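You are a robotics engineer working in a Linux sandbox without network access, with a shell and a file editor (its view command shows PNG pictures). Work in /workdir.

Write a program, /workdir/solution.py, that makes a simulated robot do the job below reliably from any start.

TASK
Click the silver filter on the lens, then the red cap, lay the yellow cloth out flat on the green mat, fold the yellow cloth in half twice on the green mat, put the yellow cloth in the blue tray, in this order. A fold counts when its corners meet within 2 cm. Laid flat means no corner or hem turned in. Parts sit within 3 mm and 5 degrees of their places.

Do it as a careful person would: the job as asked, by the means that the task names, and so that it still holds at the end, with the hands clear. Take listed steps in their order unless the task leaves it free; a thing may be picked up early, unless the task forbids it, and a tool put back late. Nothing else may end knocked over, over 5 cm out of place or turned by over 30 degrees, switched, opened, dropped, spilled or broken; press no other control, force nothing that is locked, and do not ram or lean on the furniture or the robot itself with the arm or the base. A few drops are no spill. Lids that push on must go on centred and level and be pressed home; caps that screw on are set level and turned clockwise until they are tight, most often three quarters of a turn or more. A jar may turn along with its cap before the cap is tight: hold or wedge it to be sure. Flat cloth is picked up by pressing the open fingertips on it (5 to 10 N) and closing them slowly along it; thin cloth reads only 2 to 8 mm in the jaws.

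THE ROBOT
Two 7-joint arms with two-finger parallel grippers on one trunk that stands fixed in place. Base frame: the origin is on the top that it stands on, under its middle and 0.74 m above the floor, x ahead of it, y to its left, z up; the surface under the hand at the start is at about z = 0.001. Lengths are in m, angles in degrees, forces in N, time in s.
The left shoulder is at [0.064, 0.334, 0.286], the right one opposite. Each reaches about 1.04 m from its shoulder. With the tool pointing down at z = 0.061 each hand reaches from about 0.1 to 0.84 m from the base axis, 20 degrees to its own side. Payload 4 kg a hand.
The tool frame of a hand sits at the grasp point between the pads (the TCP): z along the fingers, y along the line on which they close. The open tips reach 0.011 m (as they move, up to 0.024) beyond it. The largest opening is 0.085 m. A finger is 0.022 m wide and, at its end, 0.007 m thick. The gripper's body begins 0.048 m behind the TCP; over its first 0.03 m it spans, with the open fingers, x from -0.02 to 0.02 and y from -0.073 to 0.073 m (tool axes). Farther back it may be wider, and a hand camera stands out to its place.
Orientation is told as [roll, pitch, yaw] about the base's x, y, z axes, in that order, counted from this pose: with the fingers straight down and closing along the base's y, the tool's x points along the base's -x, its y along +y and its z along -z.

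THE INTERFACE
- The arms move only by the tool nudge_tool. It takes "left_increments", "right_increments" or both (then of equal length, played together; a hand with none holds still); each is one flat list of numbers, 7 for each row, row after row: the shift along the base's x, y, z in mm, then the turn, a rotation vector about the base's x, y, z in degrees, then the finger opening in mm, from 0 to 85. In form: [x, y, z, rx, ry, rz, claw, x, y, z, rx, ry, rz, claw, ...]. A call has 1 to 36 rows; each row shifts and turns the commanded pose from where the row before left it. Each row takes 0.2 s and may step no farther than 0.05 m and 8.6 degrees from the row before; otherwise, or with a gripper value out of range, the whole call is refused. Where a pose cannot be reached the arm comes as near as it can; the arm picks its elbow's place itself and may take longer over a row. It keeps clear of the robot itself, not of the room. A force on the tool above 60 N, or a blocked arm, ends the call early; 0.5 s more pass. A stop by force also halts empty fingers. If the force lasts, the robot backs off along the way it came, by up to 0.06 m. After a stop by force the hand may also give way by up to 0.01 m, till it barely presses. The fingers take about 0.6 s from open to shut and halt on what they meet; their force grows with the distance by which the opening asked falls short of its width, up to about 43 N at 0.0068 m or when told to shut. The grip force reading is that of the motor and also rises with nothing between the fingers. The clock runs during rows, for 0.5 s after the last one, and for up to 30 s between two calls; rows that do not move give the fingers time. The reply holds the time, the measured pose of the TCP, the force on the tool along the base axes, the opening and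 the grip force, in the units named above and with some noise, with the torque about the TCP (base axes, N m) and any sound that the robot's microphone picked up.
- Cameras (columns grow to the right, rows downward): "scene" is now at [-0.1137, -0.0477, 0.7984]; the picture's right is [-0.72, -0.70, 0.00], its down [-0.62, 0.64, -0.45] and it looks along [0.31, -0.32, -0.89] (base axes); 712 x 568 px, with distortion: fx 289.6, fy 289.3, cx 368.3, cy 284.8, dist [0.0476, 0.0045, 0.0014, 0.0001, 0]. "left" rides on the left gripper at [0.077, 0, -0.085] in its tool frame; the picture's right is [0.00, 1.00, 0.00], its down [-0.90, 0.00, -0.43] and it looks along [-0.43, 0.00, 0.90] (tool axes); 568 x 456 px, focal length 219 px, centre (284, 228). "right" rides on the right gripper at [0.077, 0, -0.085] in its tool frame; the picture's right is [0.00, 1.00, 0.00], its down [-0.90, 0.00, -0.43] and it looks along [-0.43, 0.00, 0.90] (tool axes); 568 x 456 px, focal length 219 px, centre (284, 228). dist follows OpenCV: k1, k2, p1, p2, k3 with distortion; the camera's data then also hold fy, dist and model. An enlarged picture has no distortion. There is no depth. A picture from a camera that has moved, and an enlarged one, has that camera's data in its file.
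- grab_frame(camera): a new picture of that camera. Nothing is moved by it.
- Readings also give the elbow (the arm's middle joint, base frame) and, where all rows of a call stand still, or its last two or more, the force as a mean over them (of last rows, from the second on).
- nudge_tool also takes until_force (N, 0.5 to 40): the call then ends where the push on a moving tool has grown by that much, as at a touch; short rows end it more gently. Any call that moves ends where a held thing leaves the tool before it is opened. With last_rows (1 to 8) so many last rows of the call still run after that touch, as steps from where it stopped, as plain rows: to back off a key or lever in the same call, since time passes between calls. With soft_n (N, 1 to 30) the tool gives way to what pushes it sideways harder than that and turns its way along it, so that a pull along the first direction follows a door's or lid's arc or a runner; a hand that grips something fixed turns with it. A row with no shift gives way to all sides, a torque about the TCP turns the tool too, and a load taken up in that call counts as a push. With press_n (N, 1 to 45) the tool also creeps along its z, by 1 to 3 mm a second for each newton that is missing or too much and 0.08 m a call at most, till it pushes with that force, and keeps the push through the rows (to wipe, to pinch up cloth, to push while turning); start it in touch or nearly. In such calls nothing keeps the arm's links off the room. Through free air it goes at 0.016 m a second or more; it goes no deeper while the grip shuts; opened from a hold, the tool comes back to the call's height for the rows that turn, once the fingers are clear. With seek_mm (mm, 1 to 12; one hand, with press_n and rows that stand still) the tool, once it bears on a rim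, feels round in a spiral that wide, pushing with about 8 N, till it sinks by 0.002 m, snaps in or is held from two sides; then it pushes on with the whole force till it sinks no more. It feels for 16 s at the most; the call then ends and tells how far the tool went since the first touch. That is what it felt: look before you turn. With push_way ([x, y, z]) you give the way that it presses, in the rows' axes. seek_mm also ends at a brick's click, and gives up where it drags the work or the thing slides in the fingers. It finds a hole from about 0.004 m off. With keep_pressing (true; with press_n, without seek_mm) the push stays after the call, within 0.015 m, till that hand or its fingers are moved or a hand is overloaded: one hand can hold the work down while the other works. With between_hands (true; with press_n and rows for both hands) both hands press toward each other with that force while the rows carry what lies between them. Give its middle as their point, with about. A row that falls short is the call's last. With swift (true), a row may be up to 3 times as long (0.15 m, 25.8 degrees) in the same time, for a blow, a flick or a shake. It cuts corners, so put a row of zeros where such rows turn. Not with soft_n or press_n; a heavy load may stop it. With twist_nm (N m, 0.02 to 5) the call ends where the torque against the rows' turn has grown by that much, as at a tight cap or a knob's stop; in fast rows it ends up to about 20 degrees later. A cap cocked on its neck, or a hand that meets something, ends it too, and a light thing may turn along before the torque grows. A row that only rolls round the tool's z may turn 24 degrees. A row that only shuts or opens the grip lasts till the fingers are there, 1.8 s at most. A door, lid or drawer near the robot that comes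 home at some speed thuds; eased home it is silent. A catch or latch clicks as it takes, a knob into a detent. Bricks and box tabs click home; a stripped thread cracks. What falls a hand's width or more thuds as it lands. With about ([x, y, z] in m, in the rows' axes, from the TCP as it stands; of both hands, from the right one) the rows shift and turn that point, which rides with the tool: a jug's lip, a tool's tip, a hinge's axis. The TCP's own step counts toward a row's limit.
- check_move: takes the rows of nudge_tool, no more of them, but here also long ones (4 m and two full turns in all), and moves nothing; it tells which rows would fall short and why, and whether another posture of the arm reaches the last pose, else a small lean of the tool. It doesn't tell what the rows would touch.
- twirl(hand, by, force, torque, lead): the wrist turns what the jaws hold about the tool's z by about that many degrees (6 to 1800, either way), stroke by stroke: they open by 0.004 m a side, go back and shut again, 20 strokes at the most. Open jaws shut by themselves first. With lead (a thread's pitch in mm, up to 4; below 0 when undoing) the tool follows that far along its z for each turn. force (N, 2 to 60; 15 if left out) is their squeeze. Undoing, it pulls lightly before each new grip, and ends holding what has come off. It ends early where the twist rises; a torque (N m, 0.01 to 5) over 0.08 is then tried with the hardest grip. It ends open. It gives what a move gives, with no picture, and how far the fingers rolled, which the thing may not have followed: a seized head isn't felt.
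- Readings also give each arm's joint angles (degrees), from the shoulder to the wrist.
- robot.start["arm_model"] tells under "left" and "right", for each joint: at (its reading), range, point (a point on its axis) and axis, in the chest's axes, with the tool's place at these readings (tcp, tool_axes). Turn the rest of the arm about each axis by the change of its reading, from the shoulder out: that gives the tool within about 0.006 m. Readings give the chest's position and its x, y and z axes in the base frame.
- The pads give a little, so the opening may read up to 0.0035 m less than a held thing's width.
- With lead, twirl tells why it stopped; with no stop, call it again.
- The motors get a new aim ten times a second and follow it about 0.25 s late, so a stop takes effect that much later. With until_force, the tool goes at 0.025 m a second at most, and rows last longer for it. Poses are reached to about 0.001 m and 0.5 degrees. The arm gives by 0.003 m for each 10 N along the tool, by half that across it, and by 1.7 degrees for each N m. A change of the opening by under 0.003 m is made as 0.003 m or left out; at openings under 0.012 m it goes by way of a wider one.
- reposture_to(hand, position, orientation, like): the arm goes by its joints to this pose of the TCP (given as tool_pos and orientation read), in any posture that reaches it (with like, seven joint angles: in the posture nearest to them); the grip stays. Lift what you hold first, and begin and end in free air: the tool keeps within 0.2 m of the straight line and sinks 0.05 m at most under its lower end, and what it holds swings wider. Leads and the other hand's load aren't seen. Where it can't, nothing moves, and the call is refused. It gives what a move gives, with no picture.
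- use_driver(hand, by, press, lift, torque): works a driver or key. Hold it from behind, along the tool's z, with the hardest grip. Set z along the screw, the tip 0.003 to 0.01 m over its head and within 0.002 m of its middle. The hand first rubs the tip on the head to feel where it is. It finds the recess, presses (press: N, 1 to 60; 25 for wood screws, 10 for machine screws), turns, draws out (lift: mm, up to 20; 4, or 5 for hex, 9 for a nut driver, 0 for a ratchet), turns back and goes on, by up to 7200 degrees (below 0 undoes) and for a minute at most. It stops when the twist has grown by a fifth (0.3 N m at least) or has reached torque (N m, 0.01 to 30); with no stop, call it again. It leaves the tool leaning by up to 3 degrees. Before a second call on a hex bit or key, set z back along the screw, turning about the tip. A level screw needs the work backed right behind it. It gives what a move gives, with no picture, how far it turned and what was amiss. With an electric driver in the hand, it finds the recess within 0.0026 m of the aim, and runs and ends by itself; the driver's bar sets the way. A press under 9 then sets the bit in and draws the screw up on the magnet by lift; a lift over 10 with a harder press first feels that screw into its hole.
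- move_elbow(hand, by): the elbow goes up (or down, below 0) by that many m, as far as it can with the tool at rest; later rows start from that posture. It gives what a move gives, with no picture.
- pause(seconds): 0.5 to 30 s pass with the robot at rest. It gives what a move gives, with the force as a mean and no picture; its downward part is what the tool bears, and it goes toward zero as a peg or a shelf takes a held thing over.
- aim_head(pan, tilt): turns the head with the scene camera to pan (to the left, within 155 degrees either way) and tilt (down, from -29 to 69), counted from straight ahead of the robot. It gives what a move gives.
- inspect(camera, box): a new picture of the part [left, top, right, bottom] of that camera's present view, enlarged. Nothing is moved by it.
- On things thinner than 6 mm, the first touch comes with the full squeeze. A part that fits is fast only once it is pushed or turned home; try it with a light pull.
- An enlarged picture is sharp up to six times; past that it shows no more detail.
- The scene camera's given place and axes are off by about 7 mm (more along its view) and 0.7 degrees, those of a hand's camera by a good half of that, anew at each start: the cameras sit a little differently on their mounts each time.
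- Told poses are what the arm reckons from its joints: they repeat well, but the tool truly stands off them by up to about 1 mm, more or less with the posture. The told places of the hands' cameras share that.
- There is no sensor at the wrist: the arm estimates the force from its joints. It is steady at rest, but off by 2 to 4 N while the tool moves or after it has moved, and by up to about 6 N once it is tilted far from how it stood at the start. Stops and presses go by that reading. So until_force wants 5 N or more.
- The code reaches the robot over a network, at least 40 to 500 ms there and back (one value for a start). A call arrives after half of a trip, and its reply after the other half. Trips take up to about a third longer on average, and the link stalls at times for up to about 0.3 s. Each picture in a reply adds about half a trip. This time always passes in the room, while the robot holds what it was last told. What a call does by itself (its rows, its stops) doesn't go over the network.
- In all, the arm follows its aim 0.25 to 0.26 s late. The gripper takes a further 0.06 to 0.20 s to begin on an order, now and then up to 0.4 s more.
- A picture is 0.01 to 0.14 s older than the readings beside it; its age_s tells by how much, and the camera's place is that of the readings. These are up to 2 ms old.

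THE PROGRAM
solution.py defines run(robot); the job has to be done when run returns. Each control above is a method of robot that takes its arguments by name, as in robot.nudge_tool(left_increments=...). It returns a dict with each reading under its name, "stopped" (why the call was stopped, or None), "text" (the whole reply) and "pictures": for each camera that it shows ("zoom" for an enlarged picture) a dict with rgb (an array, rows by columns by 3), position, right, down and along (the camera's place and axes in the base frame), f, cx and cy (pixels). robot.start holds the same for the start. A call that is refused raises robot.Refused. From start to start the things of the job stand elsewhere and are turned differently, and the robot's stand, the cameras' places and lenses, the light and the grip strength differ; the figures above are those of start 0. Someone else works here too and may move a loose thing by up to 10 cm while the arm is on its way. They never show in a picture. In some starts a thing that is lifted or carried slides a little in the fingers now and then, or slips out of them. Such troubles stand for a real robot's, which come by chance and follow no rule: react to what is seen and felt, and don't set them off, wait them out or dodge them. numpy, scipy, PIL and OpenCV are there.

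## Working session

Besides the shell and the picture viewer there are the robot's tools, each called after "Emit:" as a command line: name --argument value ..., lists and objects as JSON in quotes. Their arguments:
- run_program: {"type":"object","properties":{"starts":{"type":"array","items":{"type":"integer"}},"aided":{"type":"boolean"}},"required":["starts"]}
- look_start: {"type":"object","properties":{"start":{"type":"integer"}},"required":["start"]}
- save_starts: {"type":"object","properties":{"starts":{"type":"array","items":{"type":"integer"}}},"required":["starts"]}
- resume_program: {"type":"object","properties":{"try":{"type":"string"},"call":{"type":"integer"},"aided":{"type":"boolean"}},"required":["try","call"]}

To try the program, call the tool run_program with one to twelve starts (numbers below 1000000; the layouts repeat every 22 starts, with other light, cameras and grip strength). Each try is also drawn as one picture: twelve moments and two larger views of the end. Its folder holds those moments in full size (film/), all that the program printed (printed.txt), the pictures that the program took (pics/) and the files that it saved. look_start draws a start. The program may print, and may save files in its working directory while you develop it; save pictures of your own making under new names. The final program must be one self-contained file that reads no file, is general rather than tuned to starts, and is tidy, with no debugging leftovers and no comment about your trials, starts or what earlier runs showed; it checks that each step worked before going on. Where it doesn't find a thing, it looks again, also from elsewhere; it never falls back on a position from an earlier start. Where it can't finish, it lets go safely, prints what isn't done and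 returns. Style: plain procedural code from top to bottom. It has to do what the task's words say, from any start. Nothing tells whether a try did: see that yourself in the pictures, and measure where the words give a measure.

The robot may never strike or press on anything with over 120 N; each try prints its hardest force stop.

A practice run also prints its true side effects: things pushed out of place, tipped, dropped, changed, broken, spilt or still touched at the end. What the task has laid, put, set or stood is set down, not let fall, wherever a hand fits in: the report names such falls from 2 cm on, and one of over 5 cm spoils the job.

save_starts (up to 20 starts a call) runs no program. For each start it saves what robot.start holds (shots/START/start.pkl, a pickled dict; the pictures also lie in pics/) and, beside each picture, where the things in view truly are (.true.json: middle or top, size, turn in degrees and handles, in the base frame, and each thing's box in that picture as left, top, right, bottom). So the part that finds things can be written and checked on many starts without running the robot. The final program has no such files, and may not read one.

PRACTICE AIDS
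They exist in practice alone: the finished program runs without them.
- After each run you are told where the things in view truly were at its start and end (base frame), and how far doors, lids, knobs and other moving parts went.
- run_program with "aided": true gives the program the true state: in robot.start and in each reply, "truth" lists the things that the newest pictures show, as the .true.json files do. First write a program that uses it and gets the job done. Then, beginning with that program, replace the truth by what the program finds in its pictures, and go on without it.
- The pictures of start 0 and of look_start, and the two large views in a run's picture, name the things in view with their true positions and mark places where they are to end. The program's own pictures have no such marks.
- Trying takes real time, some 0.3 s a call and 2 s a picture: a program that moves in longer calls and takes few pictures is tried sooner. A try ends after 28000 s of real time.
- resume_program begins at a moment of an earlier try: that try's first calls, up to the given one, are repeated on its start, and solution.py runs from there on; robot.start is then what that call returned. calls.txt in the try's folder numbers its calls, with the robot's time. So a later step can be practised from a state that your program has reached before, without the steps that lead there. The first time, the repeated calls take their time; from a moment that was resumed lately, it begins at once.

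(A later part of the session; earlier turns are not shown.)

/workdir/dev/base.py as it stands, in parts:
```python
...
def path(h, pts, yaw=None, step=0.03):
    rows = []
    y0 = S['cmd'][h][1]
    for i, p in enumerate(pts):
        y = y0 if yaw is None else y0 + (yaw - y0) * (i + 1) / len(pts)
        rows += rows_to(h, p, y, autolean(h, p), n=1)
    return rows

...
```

Emit:
run_program --starts '[154,155,156,157,159,160,161,162,163,164,165,166]' --aided true

```text
start 154: the program ran to its end; ended at 390 s after 157 calls; force stops 0; side effects: none; picture: runs/145_start154/film.png
truly, at the start (base frame, m): zoom lens middle [0.356, -0.072, 0.033], turned 12.0 degrees; silver filter middle [0.258, -0.094, 0.011], turned -125.0 degrees; red cap middle [0.036, -0.14, 0.008], turned 4.0 degrees; yellow cloth middle [0.236, -0.431, 0.012], its own corners [[0.076, -0.447, 0.014], [0.157, -0.63, 0.003], [0.346, -0.377, 0.003], [0.374, -0.277, 0.01]], 43% lying open; green mat top [0.228, -0.43, 0.002], turned 90.0 degrees; lens tray top [0.14, -0.83, 0.004], turned -93.0 degrees; white stock carton middle [0.558, -0.6, 0.038], turned -84.0 degrees; dusting brush middle [0.548, -0.481, 0.004], turned -65.0 degrees; dust blower middle [0.568, -0.37, 0.063], turned 90.0 degrees; white stock carton middle [0.57, -0.678, 0.038], turned -93.0 degrees; white stock carton middle [0.558, -0.756, 0.038], turned -88.0 degrees; white stock carton middle [0.563, -0.24, 0.03], turned -86.0 degrees; white stock carton middle [0.57, -0.834, 0.038], turned -99.0 degrees
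truly, at the end (base frame, m): zoom lens middle [0.356, -0.072, 0.033], turned 12.0 degrees; silver filter middle [0.258, -0.094, 0.011], turned -125.0 degrees; red cap middle [0.036, -0.14, 0.008], turned 4.0 degrees; yellow cloth middle [0.356, -0.297, 0.008], its own corners [[0.444, -0.21, 0.003], [0.444, -0.223, 0.004], [0.447, -0.22, 0.006], [0.436, -0.225, 0.007]], 26% lying open; green mat top [0.228, -0.43, 0.002], turned 90.0 degrees; lens tray top [0.14, -0.83, 0.004], turned -93.0 degrees; wiring chart middle [0.517, 0.315, 0.133], turned -90.0 degrees; dust blower middle [0.568, -0.37, 0.063], turned 90.0 degrees; dusting brush middle [0.548, -0.481, 0.004], turned -65.0 degrees; white stock carton middle [0.558, -0.6, 0.038], turned -84.0 degrees; white stock carton middle [0.563, -0.24, 0.03], turned -86.0 degrees; blue patch plug middle [0.138, 0.095, 0.008], turned -25.0 degrees; green patch plug middle [0.103, 0.12, 0.008], turned -25.0 degrees

start 155: the program ran to its end; ended at 418 s after 158 calls; force stops 0; side effects: none; picture: runs/145_start155/film.png
truly, at the start (base frame, m): zoom lens middle [0.279, -0.128, 0.033], turned 10.0 degrees; silver filter middle [0.104, -0.129, 0.011], turned -93.0 degrees; red cap middle [0.191, -0.051, 0.007], turned -89.0 degrees; yellow cloth middle [0.192, -0.42, 0.012], its own corners [[0.036, -0.458, 0.015], [0.142, -0.629, 0.003], [0.293, -0.351, 0.003], [0.306, -0.248, 0.01]], 43% lying open; green mat top [0.228, -0.43, 0.002], turned 90.0 degrees; lens tray top [0.116, -0.829, 0.004], turned -92.0 degrees; white stock carton middle [0.558, -0.6, 0.038], turned -84.0 degrees; dusting brush middle [0.548, -0.481, 0.004], turned -65.0 degrees; dust blower middle [0.568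, -0.37, 0.063], turned 90.0 degrees; white stock carton middle [0.57, -0.678, 0.038], turned -93.0 degrees; white stock carton middle [0.563, -0.24, 0.03], turned -86.0 degrees; white stock carton middle [0.558, -0.756, 0.038], turned -88.0 degrees
truly, at the end (base frame, m): zoom lens middle [0.279, -0.128, 0.033], turned 10.0 degrees; silver filter middle [0.104, -0.129, 0.011], turned -93.0 degrees; red cap middle [0.191, -0.051, 0.007], turned -89.0 degrees; yellow cloth middle [0.106, -0.818, 0.011], its own corners [[0.161, -0.729, 0.005], [0.166, -0.741, 0.005], [0.166, -0.702, 0.036], [0.159, -0.744, 0.008]], 28% lying open; green mat top [0.228, -0.43, 0.002], turned 90.0 degrees; lens tray top [0.116, -0.829, 0.004], turned -92.0 degrees; wiring chart middle [0.517, 0.315, 0.133], turned -90.0 degrees; blue tray middle [0.116, -0.829, 0.014], turned -92.0 degrees; white stock carton middle [0.558, -0.756, 0.038], turned -88.0 degrees; white stock carton middle [0.57, -0.678, 0.038], turned -93.0 degrees; blue patch plug middle [0.138, 0.095, 0.008], turned -25.0 degrees; white stock carton middle [0.558, -0.6, 0.038], turned -84.0 degrees; green patch plug middle [0.103, 0.12, 0.008], turned -25.0 degrees

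start 156: the program ran to its end; ended at 421 s after 162 calls; force stops 0; side effects: none; picture: runs/145_start156/film.png
truly, at the start (base frame, m): zoom lens middle [0.224, -0.127, 0.033], turned 80.0 degrees; silver filter middle [0.352, -0.07, 0.011], turned 91.0 degrees; red cap middle [0.133, -0.03, 0.007], turned -67.0 degrees; yellow cloth middle [0.205, -0.415, 0.012], its own corners [[0.057, -0.475, 0.016], [0.184, -0.629, 0.003], [0.297, -0.334, 0.003], [0.296, -0.23, 0.011]], 43% lying open; green mat top [0.228, -0.43, 0.002], turned 90.0 degrees; lens tray top [0.195, -0.834, 0.004], turned -86.0 degrees; white stock carton middle [0.558, -0.6, 0.038], turned -84.0 degrees; dust blower middle [0.568, -0.37, 0.063], turned 90.0 degrees; dusting brush middle [0.548, -0.481, 0.004], turned -65.0 degrees; white stock carton middle [0.57, -0.678, 0.038], turned -93.0 degrees; white stock carton middle [0.563, -0.24, 0.03], turned -86.0 degrees; white stock carton middle [0.558, -0.756, 0.038], turned -88.0 degrees
truly, at the end (base frame, m): zoom lens middle [0.224, -0.127, 0.033], turned 80.0 degrees; silver filter middle [0.352, -0.07, 0.011], turned 91.0 degrees; red cap middle [0.133, -0.03, 0.007], turned -67.0 degrees; yellow cloth middle [0.175, -0.842, 0.013], its own corners [[0.258, -0.749, 0.006], [0.263, -0.759, 0.006], [0.234, -0.742, 0.007], [0.227, -0.735, 0.005]], 26% lying open; green mat top [0.228, -0.43, 0.002], turned 90.0 degrees; lens tray top [0.195, -0.834, 0.004], turned -86.0 degrees; wiring chart middle [0.517, 0.315, 0.133], turned -90.0 degrees; blue tray middle [0.195, -0.834, 0.014], turned -86.0 degrees; white stock carton middle [0.558, -0.756, 0.038], turned -88.0 degrees; blue patch plug middle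 [0.138, 0.095, 0.008], turned -25.0 degrees; white stock carton middle [0.57, -0.678, 0.038], turned -93.0 degrees; white stock carton middle [0.558, -0.6, 0.038], turned -84.0 degrees; green patch plug middle [0.103, 0.12, 0.008], turned -25.0 degrees

start 157: the program ran to its end; ended at 431 s after 158 calls; force stops 0; side effects: none; picture: runs/145_start157/film.png
truly, at the start (base frame, m): zoom lens middle [0.227, -0.059, 0.033], turned -151.0 degrees; silver filter middle [0.128, -0.099, 0.011], turned 117.0 degrees; red cap middle [0.02, -0.126, 0.007], turned 120.0 degrees; yellow cloth middle [0.238, -0.47, 0.012], its own corners [[0.097, -0.547, 0.015], [0.243, -0.685, 0.003], [0.319, -0.378, 0.003], [0.306, -0.275, 0.01]], 43% lying open; green mat top [0.228, -0.43, 0.002], turned 90.0 degrees; lens tray top [0.145, -0.835, 0.004], turned -87.0 degrees; white stock carton middle [0.558, -0.6, 0.038], turned -84.0 degrees; white stock carton middle [0.57, -0.678, 0.038], turned -93.0 degrees; white stock carton middle [0.558, -0.756, 0.038], turned -88.0 degrees; dusting brush middle [0.548, -0.481, 0.004], turned -65.0 degrees; white stock carton middle [0.563, -0.24, 0.03], turned -86.0 degrees; white stock carton middle [0.57, -0.834, 0.038], turned -99.0 degrees; dust blower middle [0.568, -0.37, 0.063], turned 90.0 degrees; wiring chart middle [0.517, 0.315, 0.133], turned -90.0 degrees
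truly, at the end (base frame, m): zoom lens middle [0.227, -0.059, 0.033], turned -151.0 degrees; silver filter middle [0.128, -0.099, 0.011], turned 117.0 degrees; red cap middle [0.02, -0.126, 0.007], turned 120.0 degrees; yellow cloth middle [0.132, -0.832, 0.011], its own corners [[0.196, -0.721, 0.008], [0.201, -0.737, 0.005], [0.206, -0.738, 0.009], [0.208, -0.739, 0.007]], 24% lying open; green mat top [0.228, -0.43, 0.002], turned 90.0 degrees; lens tray top [0.145, -0.835, 0.004], turned -87.0 degrees; wiring chart middle [0.517, 0.315, 0.133], turned -90.0 degrees; blue tray middle [0.145, -0.835, 0.014], turned -87.0 degrees; white stock carton middle [0.558, -0.756, 0.038], turned -88.0 degrees; white stock carton middle [0.57, -0.678, 0.038], turned -93.0 degrees; blue patch plug middle [0.138, 0.095, 0.008], turned -25.0 degrees; white stock carton middle [0.558, -0.6, 0.038], turned -84.0 degrees; green patch plug middle [0.103, 0.12, 0.008], turned -25.0 degrees

start 159: the program ran to its end; ended at 469 s after 155 calls; force stops 0; side effects: none; picture: runs/145_start159/film.png
truly, at the start (base frame, m): zoom lens middle [0.299, -0.083, 0.033], turned -56.0 degrees; silver filter middle [0.148, -0.071, 0.011], turned -176.0 degrees; red cap middle [0.052, -0.103, 0.007], turned 61.0 degrees; yellow cloth middle [0.249, -0.392, 0.012], its own corners [[0.138, -0.507, 0.015], [0.318, -0.596, 0.003], [0.3, -0.281, 0.003], [0.255, -0.186, 0.01]], 42% lying open; green mat top [0.228, -0.43, 0.002], turned 90.0 degrees; lens tray top [0.142, -0.843, 0.004], turned -88.0 degrees; white stock carton middle [0.558, -0.6, 0.038], turned -84.0 degrees; white stock carton middle [0.57, -0.678, 0.038], turned -93.0 degrees; white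 stock carton middle [0.558, -0.756, 0.038], turned -88.0 degrees; dusting brush middle [0.549, -0.481, 0.004], turned -65.0 degrees; dust blower middle [0.568, -0.37, 0.063], turned 90.0 degrees; white stock carton middle [0.57, -0.834, 0.038], turned -99.0 degrees; white stock carton middle [0.563, -0.24, 0.03], turned -86.0 degrees
truly, at the end (base frame, m): zoom lens middle [0.299, -0.083, 0.033], turned -56.0 degrees; silver filter middle [0.148, -0.071, 0.011], turned -176.0 degrees; red cap middle [0.052, -0.103, 0.007], turned 61.0 degrees; yellow cloth middle [0.129, -0.848, 0.013], its own corners [[0.192, -0.736, 0.005], [0.203, -0.76, 0.005], [0.191, -0.753, 0.008], [0.205, -0.755, 0.006]], 23% lying open; green mat top [0.228, -0.43, 0.002], turned 90.0 degrees; lens tray top [0.142, -0.843, 0.004], turned -88.0 degrees; wiring chart middle [0.517, 0.315, 0.133], turned -90.0 degrees; blue tray middle [0.142, -0.843, 0.014], turned -88.0 degrees; white stock carton middle [0.558, -0.756, 0.038], turned -88.0 degrees; blue patch plug middle [0.138, 0.095, 0.008], turned -25.0 degrees; white stock carton middle [0.57, -0.678, 0.038], turned -93.0 degrees; white stock carton middle [0.558, -0.6, 0.038], turned -84.0 degrees; green patch plug middle [0.103, 0.12, 0.008], turned -25.0 degrees

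start 160: the program ran to its end; ended at 376 s after 137 calls; force stops 0; side effects: none; picture: runs/145_start160/film.png
truly, at the start (base frame, m): zoom lens middle [0.15, -0.025, 0.033], turned -154.0 degrees; silver filter middle [0.165, -0.125, 0.011], turned -53.0 degrees; red cap middle [0.01, -0.111, 0.007], turned 166.0 degrees; yellow cloth middle [0.193, -0.4, 0.012], its own corners [[0.049, -0.47, 0.015], [0.188, -0.614, 0.003], [0.277, -0.311, 0.003], [0.269, -0.208, 0.011]], 43% lying open; green mat top [0.228, -0.43, 0.002], turned 90.0 degrees; lens tray top [0.104, -0.839, 0.004], turned -91.0 degrees; white stock carton middle [0.558, -0.6, 0.038], turned -84.0 degrees; dusting brush middle [0.549, -0.481, 0.004], turned -65.0 degrees; dust blower middle [0.568, -0.37, 0.063], turned 90.0 degrees; white stock carton middle [0.57, -0.678, 0.038], turned -93.0 degrees; white stock carton middle [0.563, -0.24, 0.03], turned -86.0 degrees; white stock carton middle [0.558, -0.756, 0.038], turned -88.0 degrees
truly, at the end (base frame, m): zoom lens middle [0.15, -0.025, 0.033], turned -154.0 degrees; silver filter middle [0.165, -0.125, 0.011], turned -53.0 degrees; red cap middle [0.01, -0.111, 0.007], turned 166.0 degrees; yellow cloth middle [0.08, -0.835, 0.013], its own corners [[0.144, -0.727, 0.008], [0.157, -0.741, 0.008], [0.151, -0.748, 0.009], [0.153, -0.749, 0.009]], 25% lying open; green mat top [0.228, -0.43, 0.002], turned 90.0 degrees; lens tray top [0.104, -0.839, 0.004], turned -91.0 degrees; wiring chart middle [0.517, 0.315, 0.133], turned -90.0 degrees; blue tray middle [0.104, -0.839, 0.014], turned -91.0 degrees; white stock carton middle [0.558, -0.756, 0.038], turned -88.0 degrees; blue patch plug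 middle [0.138, 0.095, 0.008], turned -25.0 degrees; white stock carton middle [0.57, -0.678, 0.038], turned -93.0 degrees; white stock carton middle [0.558, -0.6, 0.038], turned -84.0 degrees; green patch plug middle [0.103, 0.12, 0.008], turned -25.0 degrees

start 161: the program ran to its end; ended at 426 s after 165 calls; force stops 0; side effects: none; picture: runs/145_start161/film.png
truly, at the start (base frame, m): zoom lens middle [0.348, -0.041, 0.033], turned -134.0 degrees; silver filter middle [0.174, -0.042, 0.011], turned 27.0 degrees; red cap middle [0.083, -0.083, 0.007], turned 136.0 degrees; yellow cloth middle [0.225, -0.4, 0.012], its own corners [[0.116, -0.517, 0.015], [0.296, -0.602, 0.003], [0.274, -0.287, 0.003], [0.228, -0.193, 0.011]], 43% lying open; green mat top [0.228, -0.38, 0.002], turned 90.0 degrees; lens tray top [0.157, -0.793, 0.004], turned -89.0 degrees; white stock carton middle [0.558, -0.55, 0.038], turned -84.0 degrees; white stock carton middle [0.57, -0.628, 0.038], turned -93.0 degrees; white stock carton middle [0.558, -0.706, 0.038], turned -88.0 degrees; white stock carton middle [0.57, -0.784, 0.038], turned -99.0 degrees; white stock carton middle [0.563, -0.19, 0.03], turned -86.0 degrees; dusting brush middle [0.548, -0.431, 0.004], turned -65.0 degrees; dust blower middle [0.568, -0.32, 0.063], turned 90.0 degrees; blue tray middle [0.157, -0.793, 0.014], turned -89.0 degrees
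truly, at the end (base frame, m): zoom lens middle [0.348, -0.041, 0.033], turned -134.0 degrees; silver filter middle [0.174, -0.042, 0.011], turned 27.0 degrees; red cap middle [0.083, -0.083, 0.007], turned 136.0 degrees; yellow cloth middle [0.143, -0.788, 0.011], its own corners [[0.208, -0.683, 0.008], [0.206, -0.694, 0.005], [0.216, -0.694, 0.012], [0.204, -0.702, 0.009]], 25% lying open; green mat top [0.228, -0.38, 0.002], turned 90.0 degrees; lens tray top [0.157, -0.793, 0.004], turned -89.0 degrees; wiring chart middle [0.517, 0.365, 0.133], turned -90.0 degrees; blue tray middle [0.157, -0.793, 0.014], turned -89.0 degrees; blue patch plug middle [0.138, 0.145, 0.008], turned -25.0 degrees; green patch plug middle [0.103, 0.17, 0.008], turned -25.0 degrees; white stock carton middle [0.558, -0.706, 0.038], turned -88.0 degrees; white stock carton middle [0.57, -0.628, 0.038], turned -93.0 degrees; white stock carton middle [0.558, -0.55, 0.038], turned -84.0 degrees

start 162: the program ran to its end; ended at 426 s after 157 calls; force stops 0; side effects: none; picture: runs/145_start162/film.png
truly, at the start (base frame, m): zoom lens middle [0.32, -0.108, 0.033], turned 14.0 degrees; silver filter middle [0.175, -0.077, 0.011], turned -94.0 degrees; red cap middle [0.033, -0.103, 0.007], turned -178.0 degrees; yellow cloth middle [0.24, -0.431, 0.012], its own corners [[0.087, -0.478, 0.015], [0.202, -0.643, 0.003], [0.339, -0.359, 0.003], [0.346, -0.254, 0.01]], 43% lying open; green mat top [0.228, -0.43, 0.002], turned 90.0 degrees; lens tray top [0.243, -0.833, 0.004], turned -88.0 degrees; dust blower middle [0.568, -0.37, 0.063], turned 90.0 degrees; dusting brush middle [0.548, -0.481, 0.004], turned -65.0 degrees; white stock carton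 middle [0.558, -0.6, 0.038], turned -84.0 degrees; white stock carton middle [0.563, -0.24, 0.03], turned -86.0 degrees; white stock carton middle [0.57, -0.678, 0.038], turned -93.0 degrees; white stock carton middle [0.558, -0.756, 0.038], turned -88.0 degrees
truly, at the end (base frame, m): zoom lens middle [0.32, -0.108, 0.033], turned 14.0 degrees; silver filter middle [0.175, -0.077, 0.011], turned -94.0 degrees; red cap middle [0.033, -0.103, 0.007], turned -178.0 degrees; yellow cloth middle [0.229, -0.827, 0.011], its own corners [[0.289, -0.718, 0.007], [0.294, -0.728, 0.006], [0.293, -0.733, 0.022], [0.282, -0.744, 0.008]], 24% lying open; green mat top [0.228, -0.43, 0.002], turned 90.0 degrees; lens tray top [0.243, -0.833, 0.004], turned -88.0 degrees; wiring chart middle [0.517, 0.315, 0.133], turned -90.0 degrees; blue tray middle [0.243, -0.833, 0.014], turned -88.0 degrees; white stock carton middle [0.558, -0.756, 0.038], turned -88.0 degrees; white stock carton middle [0.57, -0.678, 0.038], turned -93.0 degrees; blue patch plug middle [0.138, 0.095, 0.008], turned -25.0 degrees; white stock carton middle [0.558, -0.6, 0.038], turned -84.0 degrees; green patch plug middle [0.103, 0.12, 0.008], turned -25.0 degrees

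start 163: the program ran to its end; ended at 412 s after 162 calls; force stops 0; side effects: none; picture: runs/145_start163/film.png
truly, at the start (base frame, m): zoom lens middle [0.22, -0.1, 0.033], turned -141.0 degrees; silver filter middle [0.315, -0.089, 0.011], turned 118.0 degrees; red cap middle [0.056, -0.096, 0.007], turned 95.0 degrees; yellow cloth middle [0.198, -0.467, 0.012], its own corners [[0.061, -0.549, 0.015], [0.211, -0.681, 0.003], [0.276, -0.372, 0.003], [0.259, -0.27, 0.011]], 43% lying open; green mat top [0.228, -0.43, 0.002], turned 90.0 degrees; lens tray top [0.137, -0.838, 0.004], turned -89.0 degrees; white stock carton middle [0.558, -0.6, 0.038], turned -84.0 degrees; dust blower middle [0.568, -0.37, 0.063], turned 90.0 degrees; dusting brush middle [0.548, -0.481, 0.004], turned -65.0 degrees; white stock carton middle [0.57, -0.678, 0.038], turned -93.0 degrees; white stock carton middle [0.563, -0.24, 0.03], turned -86.0 degrees; white stock carton middle [0.558, -0.756, 0.038], turned -88.0 degrees; wiring chart middle [0.517, 0.315, 0.133], turned -90.0 degrees
truly, at the end (base frame, m): zoom lens middle [0.22, -0.1, 0.033], turned -141.0 degrees; silver filter middle [0.315, -0.089, 0.011], turned 118.0 degrees; red cap middle [0.056, -0.096, 0.007], turned 95.0 degrees; yellow cloth middle [0.124, -0.837, 0.011], its own corners [[0.194, -0.748, 0.007], [0.197, -0.758, 0.005], [0.195, -0.736, 0.012], [0.196, -0.727, 0.007]], 27% lying open; green mat top [0.228, -0.43, 0.002], turned 90.0 degrees; lens tray top [0.137, -0.838, 0.004], turned -89.0 degrees; wiring chart middle [0.517, 0.315, 0.133], turned -90.0 degrees; blue tray middle [0.137, -0.838, 0.014], turned -89.0 degrees; white stock carton middle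 [0.558, -0.756, 0.038], turned -88.0 degrees; blue patch plug middle [0.138, 0.095, 0.008], turned -25.0 degrees; white stock carton middle [0.57, -0.678, 0.038], turned -93.0 degrees; white stock carton middle [0.558, -0.6, 0.038], turned -84.0 degrees; green patch plug middle [0.103, 0.12, 0.008], turned -25.0 degrees

start 164: the program ran to its end; ended at 432 s after 163 calls; force stops 0; side effects: none; picture: runs/145_start164/film.png
truly, at the start (base frame, m): zoom lens middle [0.255, -0.07, 0.033], turned -179.0 degrees; silver filter middle [0.011, -0.098, 0.012], turned 156.0 degrees; red cap middle [0.167, 0.002, 0.007], turned 136.0 degrees; yellow cloth middle [0.239, -0.358, 0.012], its own corners [[0.098, -0.435, 0.015], [0.244, -0.572, 0.003], [0.32, -0.267, 0.003], [0.307, -0.163, 0.01]], 43% lying open; green mat top [0.228, -0.38, 0.002], turned 90.0 degrees; lens tray top [0.137, -0.777, 0.004], turned -89.0 degrees; white stock carton middle [0.558, -0.55, 0.038], turned -84.0 degrees; white stock carton middle [0.563, -0.19, 0.03], turned -86.0 degrees; dusting brush middle [0.549, -0.431, 0.004], turned -65.0 degrees; dust blower middle [0.568, -0.32, 0.063], turned 90.0 degrees; white stock carton middle [0.57, -0.628, 0.038], turned -93.0 degrees
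truly, at the end (base frame, m): zoom lens middle [0.255, -0.07, 0.033], turned -179.0 degrees; silver filter middle [0.011, -0.098, 0.012], turned 156.0 degrees; red cap middle [0.167, 0.002, 0.007], turned 136.0 degrees; yellow cloth middle [0.129, -0.775, 0.01], its own corners [[0.195, -0.68, 0.006], [0.207, -0.695, 0.009], [0.198, -0.679, 0.014], [0.199, -0.68, 0.009]], 27% lying open; green mat top [0.228, -0.38, 0.002], turned 90.0 degrees; lens tray top [0.137, -0.777, 0.004], turned -89.0 degrees; wiring chart middle [0.517, 0.365, 0.133], turned -90.0 degrees; blue tray middle [0.137, -0.777, 0.014], turned -89.0 degrees; blue patch plug middle [0.138, 0.145, 0.008], turned -25.0 degrees; green patch plug middle [0.103, 0.17, 0.008], turned -25.0 degrees; white stock carton middle [0.558, -0.706, 0.038], turned -88.0 degrees; white stock carton middle [0.57, -0.628, 0.038], turned -93.0 degrees; white stock carton middle [0.558, -0.55, 0.038], turned -84.0 degrees

start 165: the program ran to its end; ended at 431 s after 157 calls; force stops 0; side effects: none; picture: runs/145_start165/film.png
truly, at the start (base frame, m): zoom lens middle [0.29, -0.135, 0.033], turned 160.0 degrees; silver filter middle [0.143, -0.12, 0.011], turned -12.0 degrees; red cap middle [0.167, 0.017, 0.007], turned 60.0 degrees; yellow cloth middle [0.202, -0.45, 0.012], its own corners [[0.063, -0.529, 0.015], [0.211, -0.664, 0.003], [0.282, -0.356, 0.003], [0.266, -0.253, 0.011]], 43% lying open; lens tray top [0.16, -0.837, 0.004], turned -90.0 degrees; white stock carton middle [0.558, -0.6, 0.038], turned -84.0 degrees; dusting brush middle [0.548, -0.481, 0.004], turned -65.0 degrees; white stock carton middle [0.57, -0.678, 0.038], turned -93.0 degrees; dust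 blower middle [0.568, -0.37, 0.063], turned 90.0 degrees; white stock carton middle [0.558, -0.756, 0.038], turned -88.0 degrees; white stock carton middle [0.563, -0.24, 0.03], turned -86.0 degrees; white stock carton middle [0.57, -0.834, 0.038], turned -99.0 degrees; wiring chart middle [0.517, 0.315, 0.133], turned -90.0 degrees
truly, at the end (base frame, m): zoom lens middle [0.29, -0.135, 0.033], turned 160.0 degrees; silver filter middle [0.143, -0.12, 0.011], turned -12.0 degrees; red cap middle [0.167, 0.017, 0.007], turned 60.0 degrees; yellow cloth middle [0.15, -0.836, 0.012], its own corners [[0.213, -0.737, 0.007], [0.223, -0.751, 0.005], [0.214, -0.734, 0.016], [0.217, -0.75, 0.008]], 24% lying open; green mat top [0.228, -0.43, 0.002], turned 90.0 degrees; lens tray top [0.16, -0.837, 0.004], turned -90.0 degrees; wiring chart middle [0.517, 0.315, 0.133], turned -90.0 degrees; blue tray middle [0.16, -0.837, 0.014], turned -90.0 degrees; white stock carton middle [0.558, -0.756, 0.038], turned -88.0 degrees; blue patch plug middle [0.138, 0.095, 0.008], turned -25.0 degrees; white stock carton middle [0.57, -0.678, 0.038], turned -93.0 degrees; white stock carton middle [0.558, -0.6, 0.038], turned -84.0 degrees; green patch plug middle [0.103, 0.12, 0.008], turned -25.0 degrees

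start 166: the program ran to its end; ended at 409 s after 169 calls; force stops 0; side effects: none; picture: runs/145_start166/film.png
truly, at the start (base frame, m): zoom lens middle [0.211, -0.022, 0.033], turned 91.0 degrees; silver filter middle [0.109, 0.015, 0.011], turned 164.0 degrees; red cap middle [0.03, -0.094, 0.008], turned -167.0 degrees; yellow cloth middle [0.247, -0.365, 0.012], its own corners [[0.101, -0.431, 0.015], [0.237, -0.579, 0.003], [0.334, -0.278, 0.003], [0.328, -0.174, 0.011]], 43% lying open; green mat top [0.228, -0.38, 0.002], turned 90.0 degrees; lens tray top [0.116, -0.776, 0.004], turned -92.0 degrees; white stock carton middle [0.563, -0.19, 0.03], turned -86.0 degrees; dust blower middle [0.568, -0.32, 0.063], turned 90.0 degrees; white stock carton middle [0.558, -0.55, 0.038], turned -84.0 degrees; white stock carton middle [0.57, -0.628, 0.038], turned -93.0 degrees; dusting brush middle [0.549, -0.431, 0.004], turned -65.0 degrees; white stock carton middle [0.558, -0.706, 0.038], turned -88.0 degrees; white stock carton middle [0.57, -0.784, 0.038], turned -99.0 degrees
truly, at the end (base frame, m): zoom lens middle [0.211, -0.022, 0.033], turned 91.0 degrees; silver filter middle [0.109, 0.015, 0.011], turned 164.0 degrees; red cap middle [0.03, -0.094, 0.008], turned -167.0 degrees; yellow cloth middle [0.373, -0.262, 0.007], its own corners [[0.461, -0.187, 0.003], [0.462, -0.2, 0.004], [0.475, -0.193, 0.003], [0.463, -0.191, 0.006]], 27% lying open; green mat top [0.228, -0.38, 0.002], turned 90.0 degrees; lens tray top [0.116, -0.776, 0.004], turned -92.0 degrees; wiring chart middle [0.517, 0.365, 0.133], turned -90.0 degrees; dust blower middle [0.568, -0.32, 0.063], turned 90.0 degrees; dusting brush middle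 [0.549, -0.431, 0.004], turned -65.0 degrees; blue patch plug middle [0.138, 0.145, 0.008], turned -25.0 degrees; white stock carton middle [0.558, -0.55, 0.038], turned -84.0 degrees; green patch plug middle [0.103, 0.17, 0.008], turned -25.0 degrees; white stock carton middle [0.563, -0.19, 0.03], turned -86.0 degrees
```

```bash
cd /workdir; for d in runs/145_start*; do echo -n "${d#*start}: "; grep -E '^var|  S (strip|grip|seen|landed|released|patted)' $d/log.txt | sed 's/.*  S //' | head -7 | sed -E '/^(landed|released)/s/Tf [-0-9,]* Bf [-0-9,]* //; s/^(....)[a-z]* /\1 /; /^grip/s/ f .*//' | paste -sd'|'; done; python3 dev/lg.py 145 | sed 's/{S [^}]*}//g; s/{ *fold[^}]*}//g; s/FSstrip[^ ]*//; s/  */ /g' | cut -c1-330
```

```text
154: var 0|stri f 2,-8,8 h 2,0,5|grip T 6,25,12 B 3,22,5|seen Tf -11,1,5 Bf 0,0,3|land Bh -25,3,13 Th -27,7,22|rele Bh -16,4,7 Th -11,6,8|patt Tf -5,1,4 Bf 7,0,3 Bh -7,-6,7 Th -1,3,6
155: var 1|stri f 3,-6,6 h -1,-6,9|grip T 4,19,36 B 2,18,14|seen Tf -12,-3,7 Bf 0,-1,7|land Bh -30,-1,21 Th -28,2,41|rele Bh -1,-6,7 Th 3,-5,30|patt Tf -6,-3,3 Bf 7,0,5 Bh -9,-4,6 Th 3,-3,20
156: var 1|stri f 1,-7,7 h 2,0,5|grip T 5,26,16 B 2,23,5|seen Tf -15,3,3 Bf 0,0,3|land Bh -28,4,11 Th -25,10,21|rele Bh 10,-2,3 Th 12,2,22|patt Tf -13,22,3 Bf 2,18,3 Bh 9,-4,3 Th 18,0,6
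157: var 0|stri f 1,-14,5 h 0,-7,5|grip T 3,22,18 B 1,23,7|seen Tf -17,-3,4 Bf 0,0,3|land Bh -30,7,19 Th -29,5,30|rele Bh -17,4,6 Th -15,5,12|patt Tf -9,-5,3 Bf 8,-4,3 Bh -7,5,4 Th -5,3,5
159: var 0|stri f 0,-11,5 h 0,-10,5|grip T 2,17,15 B 1,23,7|seen Tf -20,-3,4 Bf 0,-2,3|land Bh -30,3,19 Th -30,-1,28|rele Bh -17,3,6 Th -14,-5,9|patt Tf -15,-3,3 Bf 7,-2,3 Bh -11,4,4 Th -1,-8,5
160: var 0|stri f -6,-15,4 h 2,-5,6|grip T 1,18,16 B 1,23,6|seen Tf -10,2,5 Bf 0,1,5|land Bh -31,5,17 Th -31,0,28|rele Bh -16,4,6 Th -11,1,7|patt Tf -3,2,3 Bf 9,-1,4 Bh -4,3,6 Th 3,0,6
161: var 0|stri f 0,-12,9 h -1,-5,5|grip T 4,20,17 B 2,21,14|seen Tf -11,-6,4 Bf 0,1,8|land Bh -30,0,25 Th -29,-1,29|rele Bh -6,0,12 Th -2,2,23|patt Tf -5,-5,3 Bf 6,2,5 Bh -6,-12,6 Th 0,4,5
162: var 0|stri f 1,-10,5 h 0,-4,14|grip T 1,13,28 B 13,10,3|seen Tf -12,-1,4 Bf 0,0,4|land Bh -20,-11,6 Th -29,-7,40|rele Bh -19,-12,6 Th -4,-3,23|patt Tf -7,-1,3 Bf 6,0,4 Bh -15,-12,6 Th 2,-3,14
163: var 1|stri f 0,-12,6 h -1,-6,5|grip T 3,20,16 B 2,19,6|seen Tf -9,-6,4 Bf 0,2,6|land Bh -29,-1,18 Th -29,0,28|rele Bh 13,2,3 Th 12,2,19|patt Tf -3,-6,3 Bf 6,1,5 Bh 12,3,3 Th 23,2,13
164: var 1|stri f 0,-8,6 h 0,-6,5|grip T 3,20,17 B 1,23,4|seen Tf -11,2,6 Bf 1,1,4|land Bh -28,3,14 Th -29,0,30|rele Bh 1,3,5 Th 7,4,9|patt Tf -7,3,4 Bf 8,1,3 Bh 1,3,5 Th 11,6,8
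165: var 1|stri f 0,-10,9 h 0,-5,5|grip T 3,20,16 B 1,22,4|seen Tf -13,4,4 Bf 0,2,3|land Bh -30,2,14 Th -29,3,26|rele Bh 1,3,6 Th 6,3,9|patt Tf -7,4,3 Bf 6,3,3 Bh -6,2,6 Th 16,0,3
166: var 0|stri f 9,1,6 h 6,-7,8|grip T 10,27,21 B 9,22,9|seen Tf -8,3,4 Bf 0,1,3|land Bh -24,2,20 Th -24,9,32|rele Bh 0,4,15 Th 3,14,19|patt Tf -1,1,4 Bf 11,0,3 Bh 8,1,6 Th 7,13,3
154| {var 0} #24:0.43 Dff !{3 (right ): held thing left tool} {TROUBLE 99 the cloth has slipped from the fingers } #42:0.42 Dff #67:0.94 L #92:1.01 Dhh 2 2 #121:0.52<8/8> {[68, 65]} 2 1 :0.26<17/17> {LIMIT} end<17/17>
155| {var 1} #24:0.43 Dff #50:0.90 L #75:0.99 Dhh 1 2 #104:0.51<7/9> {[44, 60]} 1 1 #140:0.23<17/19> I {417 lies_in_tray True} end<42/50>
156| {var 1} #24:0.43 Dffmr #53:0.95 L #78:1.00 Dhh 1 1 #107:0.51<7/7> {[36, 32]} 1 37 #143:0.26<38/39> I {420 lies_in_tray True} end<43/43>
157| {var 0} #26:0.43 Dff #51:0.89 L #76:1.01 Dhh 2 1 #105:0.52<14/14> {[75, 48]} 1 1 #140:0.26<18/18> I {429 lies_in_tray True} end<21/21>
159| {var 0} #24:0.44 Dff #49:0.95 L #73:0.99 Dhh 1 0 #102:0.52<11/11> {[37, 44]} 0 0 #137:0.26<22/22> I {466 lies_in_tray True} end<26/26>
160| {var 0} #24:0.43 Dff #49:0.96 Dhh 0 99 0 1 #84:0.51<16/16> {[56, 32]} 2 0 #119:0.26<15/15> I {374 lies_in_tray True} end<23/23>
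161| {var 0} #24:0.43 Dffmrmr #57:0.89 L #82:0.97 Dhh 1 1 #112:0.51<12/13> {[44, 44]} 0 2 #147:0.26<20/20> I {425 lies_in_tray True} end<19/19>
162| {var 0} #24:0.43 Dff #49:0.96 L #74:1.01 Dhh 1 1 #103:0.52<10/11> {[61, 52]} 1 1 #138:0.26<25/25> I {424 lies_in_tray True} end<26/26>
163| {var 1} #26:0.43 Dffmr {TROUBLE 135 the cloth has slipped from the fingers } #54:0.96 L #78:0.97 Dhh 1 1 #107:0.51<12/12> {[52, 60]} 1 2 #143:0.26<28/29> I {411 lies_in_tray True} end<31/31>
164| {var 1} #24:0.43 Dff #49:0.98 L #74:1.00 Dhh 2 0 2 0 #109:0.52<9/9> {[44, 36]} 0 1 #145:0.27<18/19> I {431 lies_in_tray True} end<19/19>
165| {var 1} #24:0.43 Dff #49:1.01 L #74:0.98 Dhh 1 1 #103:0.51<10/10> !{4 (left ): arm was blocked (arm near other arm)} !{3 (left ): arm was blocked (arm near other arm)} !{left wrist leant on something, up to 20 N']} {[35, 32]} 0 0 #139:0.25<25/25> I {430 lies_in_tray True} end<19/22>
166| {var 0} #24:0.43 Dff #49:0.94 L #74:1.01 Dhh !{3 (right ): held thing left tool} {TROUBLE 212 the cloth has slipped from the fingers } #92:1.00 Dhh 1 0 1 0 2 0 #133:0.51<9/11> {[52, 70]} 0 0 :0.27<15/15> {LIMIT} end<15/15>
```

```bash
cd /workdir && for d in runs/139_start*; do echo -n "${d#*start}: "; grep -E '  S (strip|grip|seen|J2|lay)' $d/log.txt | sed 's/.*  S //' | head -4 | paste -sd'|'; done; grep -n "SHEAR" -r dev/src_v8 dev/q47.py | cut -c1-220; grep -h -B3 -A3 'leant' runs/145_start165/log.txt | cut -c1-200; grep -h 'TROUBLE' runs/145_*/log.txt | cut -c1-220; grep -h '  fold \[' runs/145_*/log.txt | cut -c1-70
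```

```text
44: strip f -8,-11,5 h -9,5,9|grip T 6,20,21 B 4,1,5 f -6,-10,5|J2 -10,1,4 y-34
45: strip f 1,-3,5 h 3,0,7|grip T 1,8,7 B 1,0,5 f 0,-3,6|J2 -12,1,7 y-35
46: strip f -10,-14,4 h -9,8,3|grip T 7,23,8 B 3,4,8 f -10,-14,4|J2 -21,5,6 y-10
48: strip f 3,-5,6 h 4,-7,4|grip T 2,3,12 B 1,-3,13 f 3,-5,6|J2 -11,1,3 y-35
50: strip f -2,-8,6 h -5,5,4|grip T 1,22,9 B 1,10,4 f -2,-8,7|J2 -8,-4,3 y-29
52: strip f -6,-9,5 h -10,12,7|grip T 1,21,15 B 3,0,6 f -3,-9,5|J2 -12,0,3 y-23
55: strip f -2,-5,4 h 3,-3,6|grip T 6,14,25 B 2,11,11 f -2,-5,4|J2 -12,4,4 y-33
56: strip f 5,-3,7 h 5,-30,3|grip T 18,-25,7 B 2,10,2 f 8,-1,6|J2 -21,7,7 y-36
59: strip f -11,-9,3 h -8,12,3|grip T 1,14,9 B 0,2,2 f -10,-9,3|J2 -9,-7,3 y-40
61: 
64: 
65: 
dev/src_v8/e_cloth.py:5:SHEAR = 0.0
dev/src_v8/e_cloth.py:336:    lay_hem((right + left) / 2 + [0, np.copysign(SHEAR, bench['tray'][1] - bench['lane'])], left - right, unit(0), 0.024)
dev/q47.py:71:        globals()['SHEAR'] = 0.009 if min(length(1000 * bench['lens'] - k) for k in TAB) < 7 else 0.0; print(SHEAR)
    fold [(294,-265,354,-3,0),(418,-277,174,3,0)]    S strip f 0,-10,9 h 0,-5,5
   ! 306.1 ['stopped in row 4 (left hand): the arm was blocked (arm near the other arm); the commanded pose is now the measured one']
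   ! 307.8 ['stopped in row 3 (left hand): the arm was blocked (arm near the other arm); the commanded pose is now the measured one']
   ! 312.0 ['the left wrist leant on something, up to 20 N']
[35, 32]
  S grip T 3,20,16 B 1,22,4 f 0,-9,9
  FLAW 0
  TROUBLE 99 the cloth has slipped from the fingers [([0.11,-0.455,0.039,76,-1,19],0.0,26.5),([0.343,-0.297,0.03,122,0,1],0.005,5.2)]
  TROUBLE 135 the cloth has slipped from the fingers [([0.153,-0.51,0.015,90,-3,6],0.0008,31.1),([0.153,-0.221,0.015,91,-1,-1],0.0036,4.2)]
  TROUBLE 212 the cloth has slipped from the fingers [([0.428,-0.48,0.032,91,-2,0],0.0059,0.1),([0.425,-0.182,0.029,91,-2,0],0.003,6.8)]
    fold [(297,-239,354,0,0),(422,-253,174,0,0)]    S strip f 2,-8,8 h
    fold [(294,-252,354,-3,0),(418,-265,174,0,0)]    S strip f 3,-6,6 
    fold [(299,-255,354,0,0),(419,-267,174,0,0)]    S strip f 1,-7,7 h
    fold [(294,-235,353,0,0),(421,-249,173,-6,1)]    S strip f 1,-14,5
    fold [(289,-235,354,-3,0),(415,-246,174,-3,0)]    S strip f 0,-11,
    fold [(300,-238,353,0,0),(423,-253,173,-3,0)]    S strip f -6,-15,
    fold [(295,-203,353,0,0),(420,-217,173,-6,1)]    S strip f 0,-12,9
    fold [(291,-236,355,0,0),(416,-246,175,-6,1)]    S strip f 1,-10,5
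    fold [(283,-243,355,-3,0),(408,-252,175,-6,1)]    S strip f 0,-12,
    fold [(296,-200,354,0,0),(424,-213,174,-3,0)]    S strip f 0,-8,6 
    fold [(294,-265,354,-3,0),(418,-277,174,3,0)]    S strip f 0,-10,9
    fold [(302,-212,353,0,0),(418,-226,173,-6,1)]    S strip f 9,1,6 h
```

```bash
cd /workdir && python3 - <<'E'
import glob,cv2,numpy as np,os
ims=[]
for st in (155,156,157,159,160,161,162,163,164,165):
    f=sorted(glob.glob(f'runs/145_start{st}/pics/*right.png'))[-1]
    v=cv2.imread(f)[40:240,220:460]; v=cv2.resize(v,(300,250),interpolation=cv2.INTER_CUBIC); cv2.putText(v,str(st),(3,14),0,0.45,(255,255,255)); ims.append(v)
cv2.imwrite('my/m.png',np.vstack([np.hstack(ims[i:i+5]) for i in (0,5)]))
E
```

```text
(no output)
```

View /workdir/my/m.png

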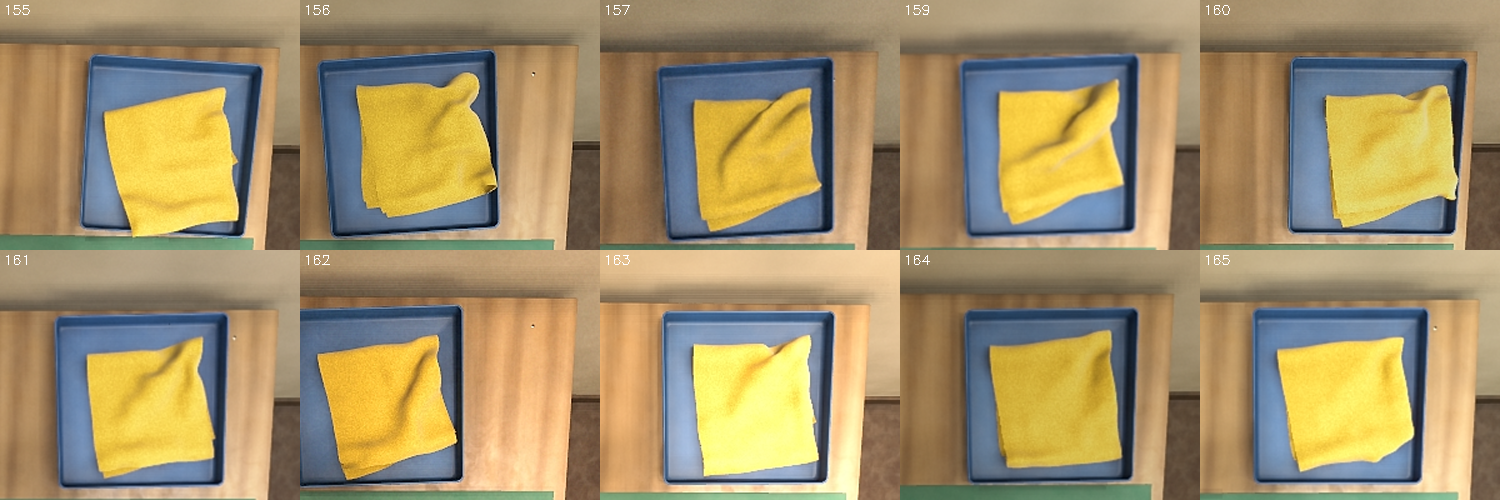

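```bash
cd /workdir && grep -h -o 'see_cloth[^(]*(a\(0\.9[4-9]\|1\.0\)[0-9]*,\[[0-9,]*\],([0-9.]*' runs/145_*/log.txt | sed 's/.*(a//' | sort | tr '\n' ' '; ls runs/145_start160/pics | grep right.png | tr '\n' ' '; ls runs/145_start161/pics | grep right.png | tr '\n' ' '; python3 - <<'E'
import glob,cv2,numpy as np,os
ims=[]
for st,k in ((160,7),(161,9),(163,9),(162,7)):
    f=sorted(glob.glob(f'runs/145_start{st}/pics/*right.png'))[k]
    v=cv2.imread(f)[0:300,100:480]; cv2.putText(v,str(st)+os.path.basename(f),(3,14),0,0.45,(255,255,255)); ims.append(v)
cv2.imwrite('my/m.png',np.hstack(ims))
E
```

```text
0.940,[306,352,306,340],(0.89 0.948,[322,358,285,337],(0.91 0.952,[338,356,292,347],(0.93 0.957,[331,353,345,335],(0.92 0.963,[343,354,340,312],(0.94 0.964,[334,352,357,329],(0.94 0.965,[335,352,274,357],(0.93 0.972,[341,349,343,346],(0.95 0.978,[349,353,343,342],(0.95 0.982,[319,358,298,342],(0.93 0.986,[345,354,331,348],(0.96 0.991,[349,357,344,340],(0.96 0.994,[346,354,346,345],(0.97 1.001,[343,352,340,330],(0.97 1.006,[346,352,349,350],(0.97 1.006,[349,354,347,340],(0.97 1.011,[348,354,351,345],(0.98 1.012,[324,356,338,329],(0.95 1.015,[348,355,346,330],(0.98 1.018,[346,354,348,351],(0.98 1.018,[348,352,347,345],(0.99 000_right.png 004_right.png 006_right.png 009_right.png 012_right.png 027_right.png 029_right.png 060_right.png 062_right.png 100_right.png 103_right.png 139_right.png 141_right.png 144_right.png 160_right.png 000_right.png 004_right.png 006_right.png 009_right.png 011_right.png 027_right.png 029_right.png 069_right.png 072_right.png 098_right.png 100_right.png 130_right.png 132_right.png 168_right.png 170_right.png 173_right.png 189_right.png 
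```

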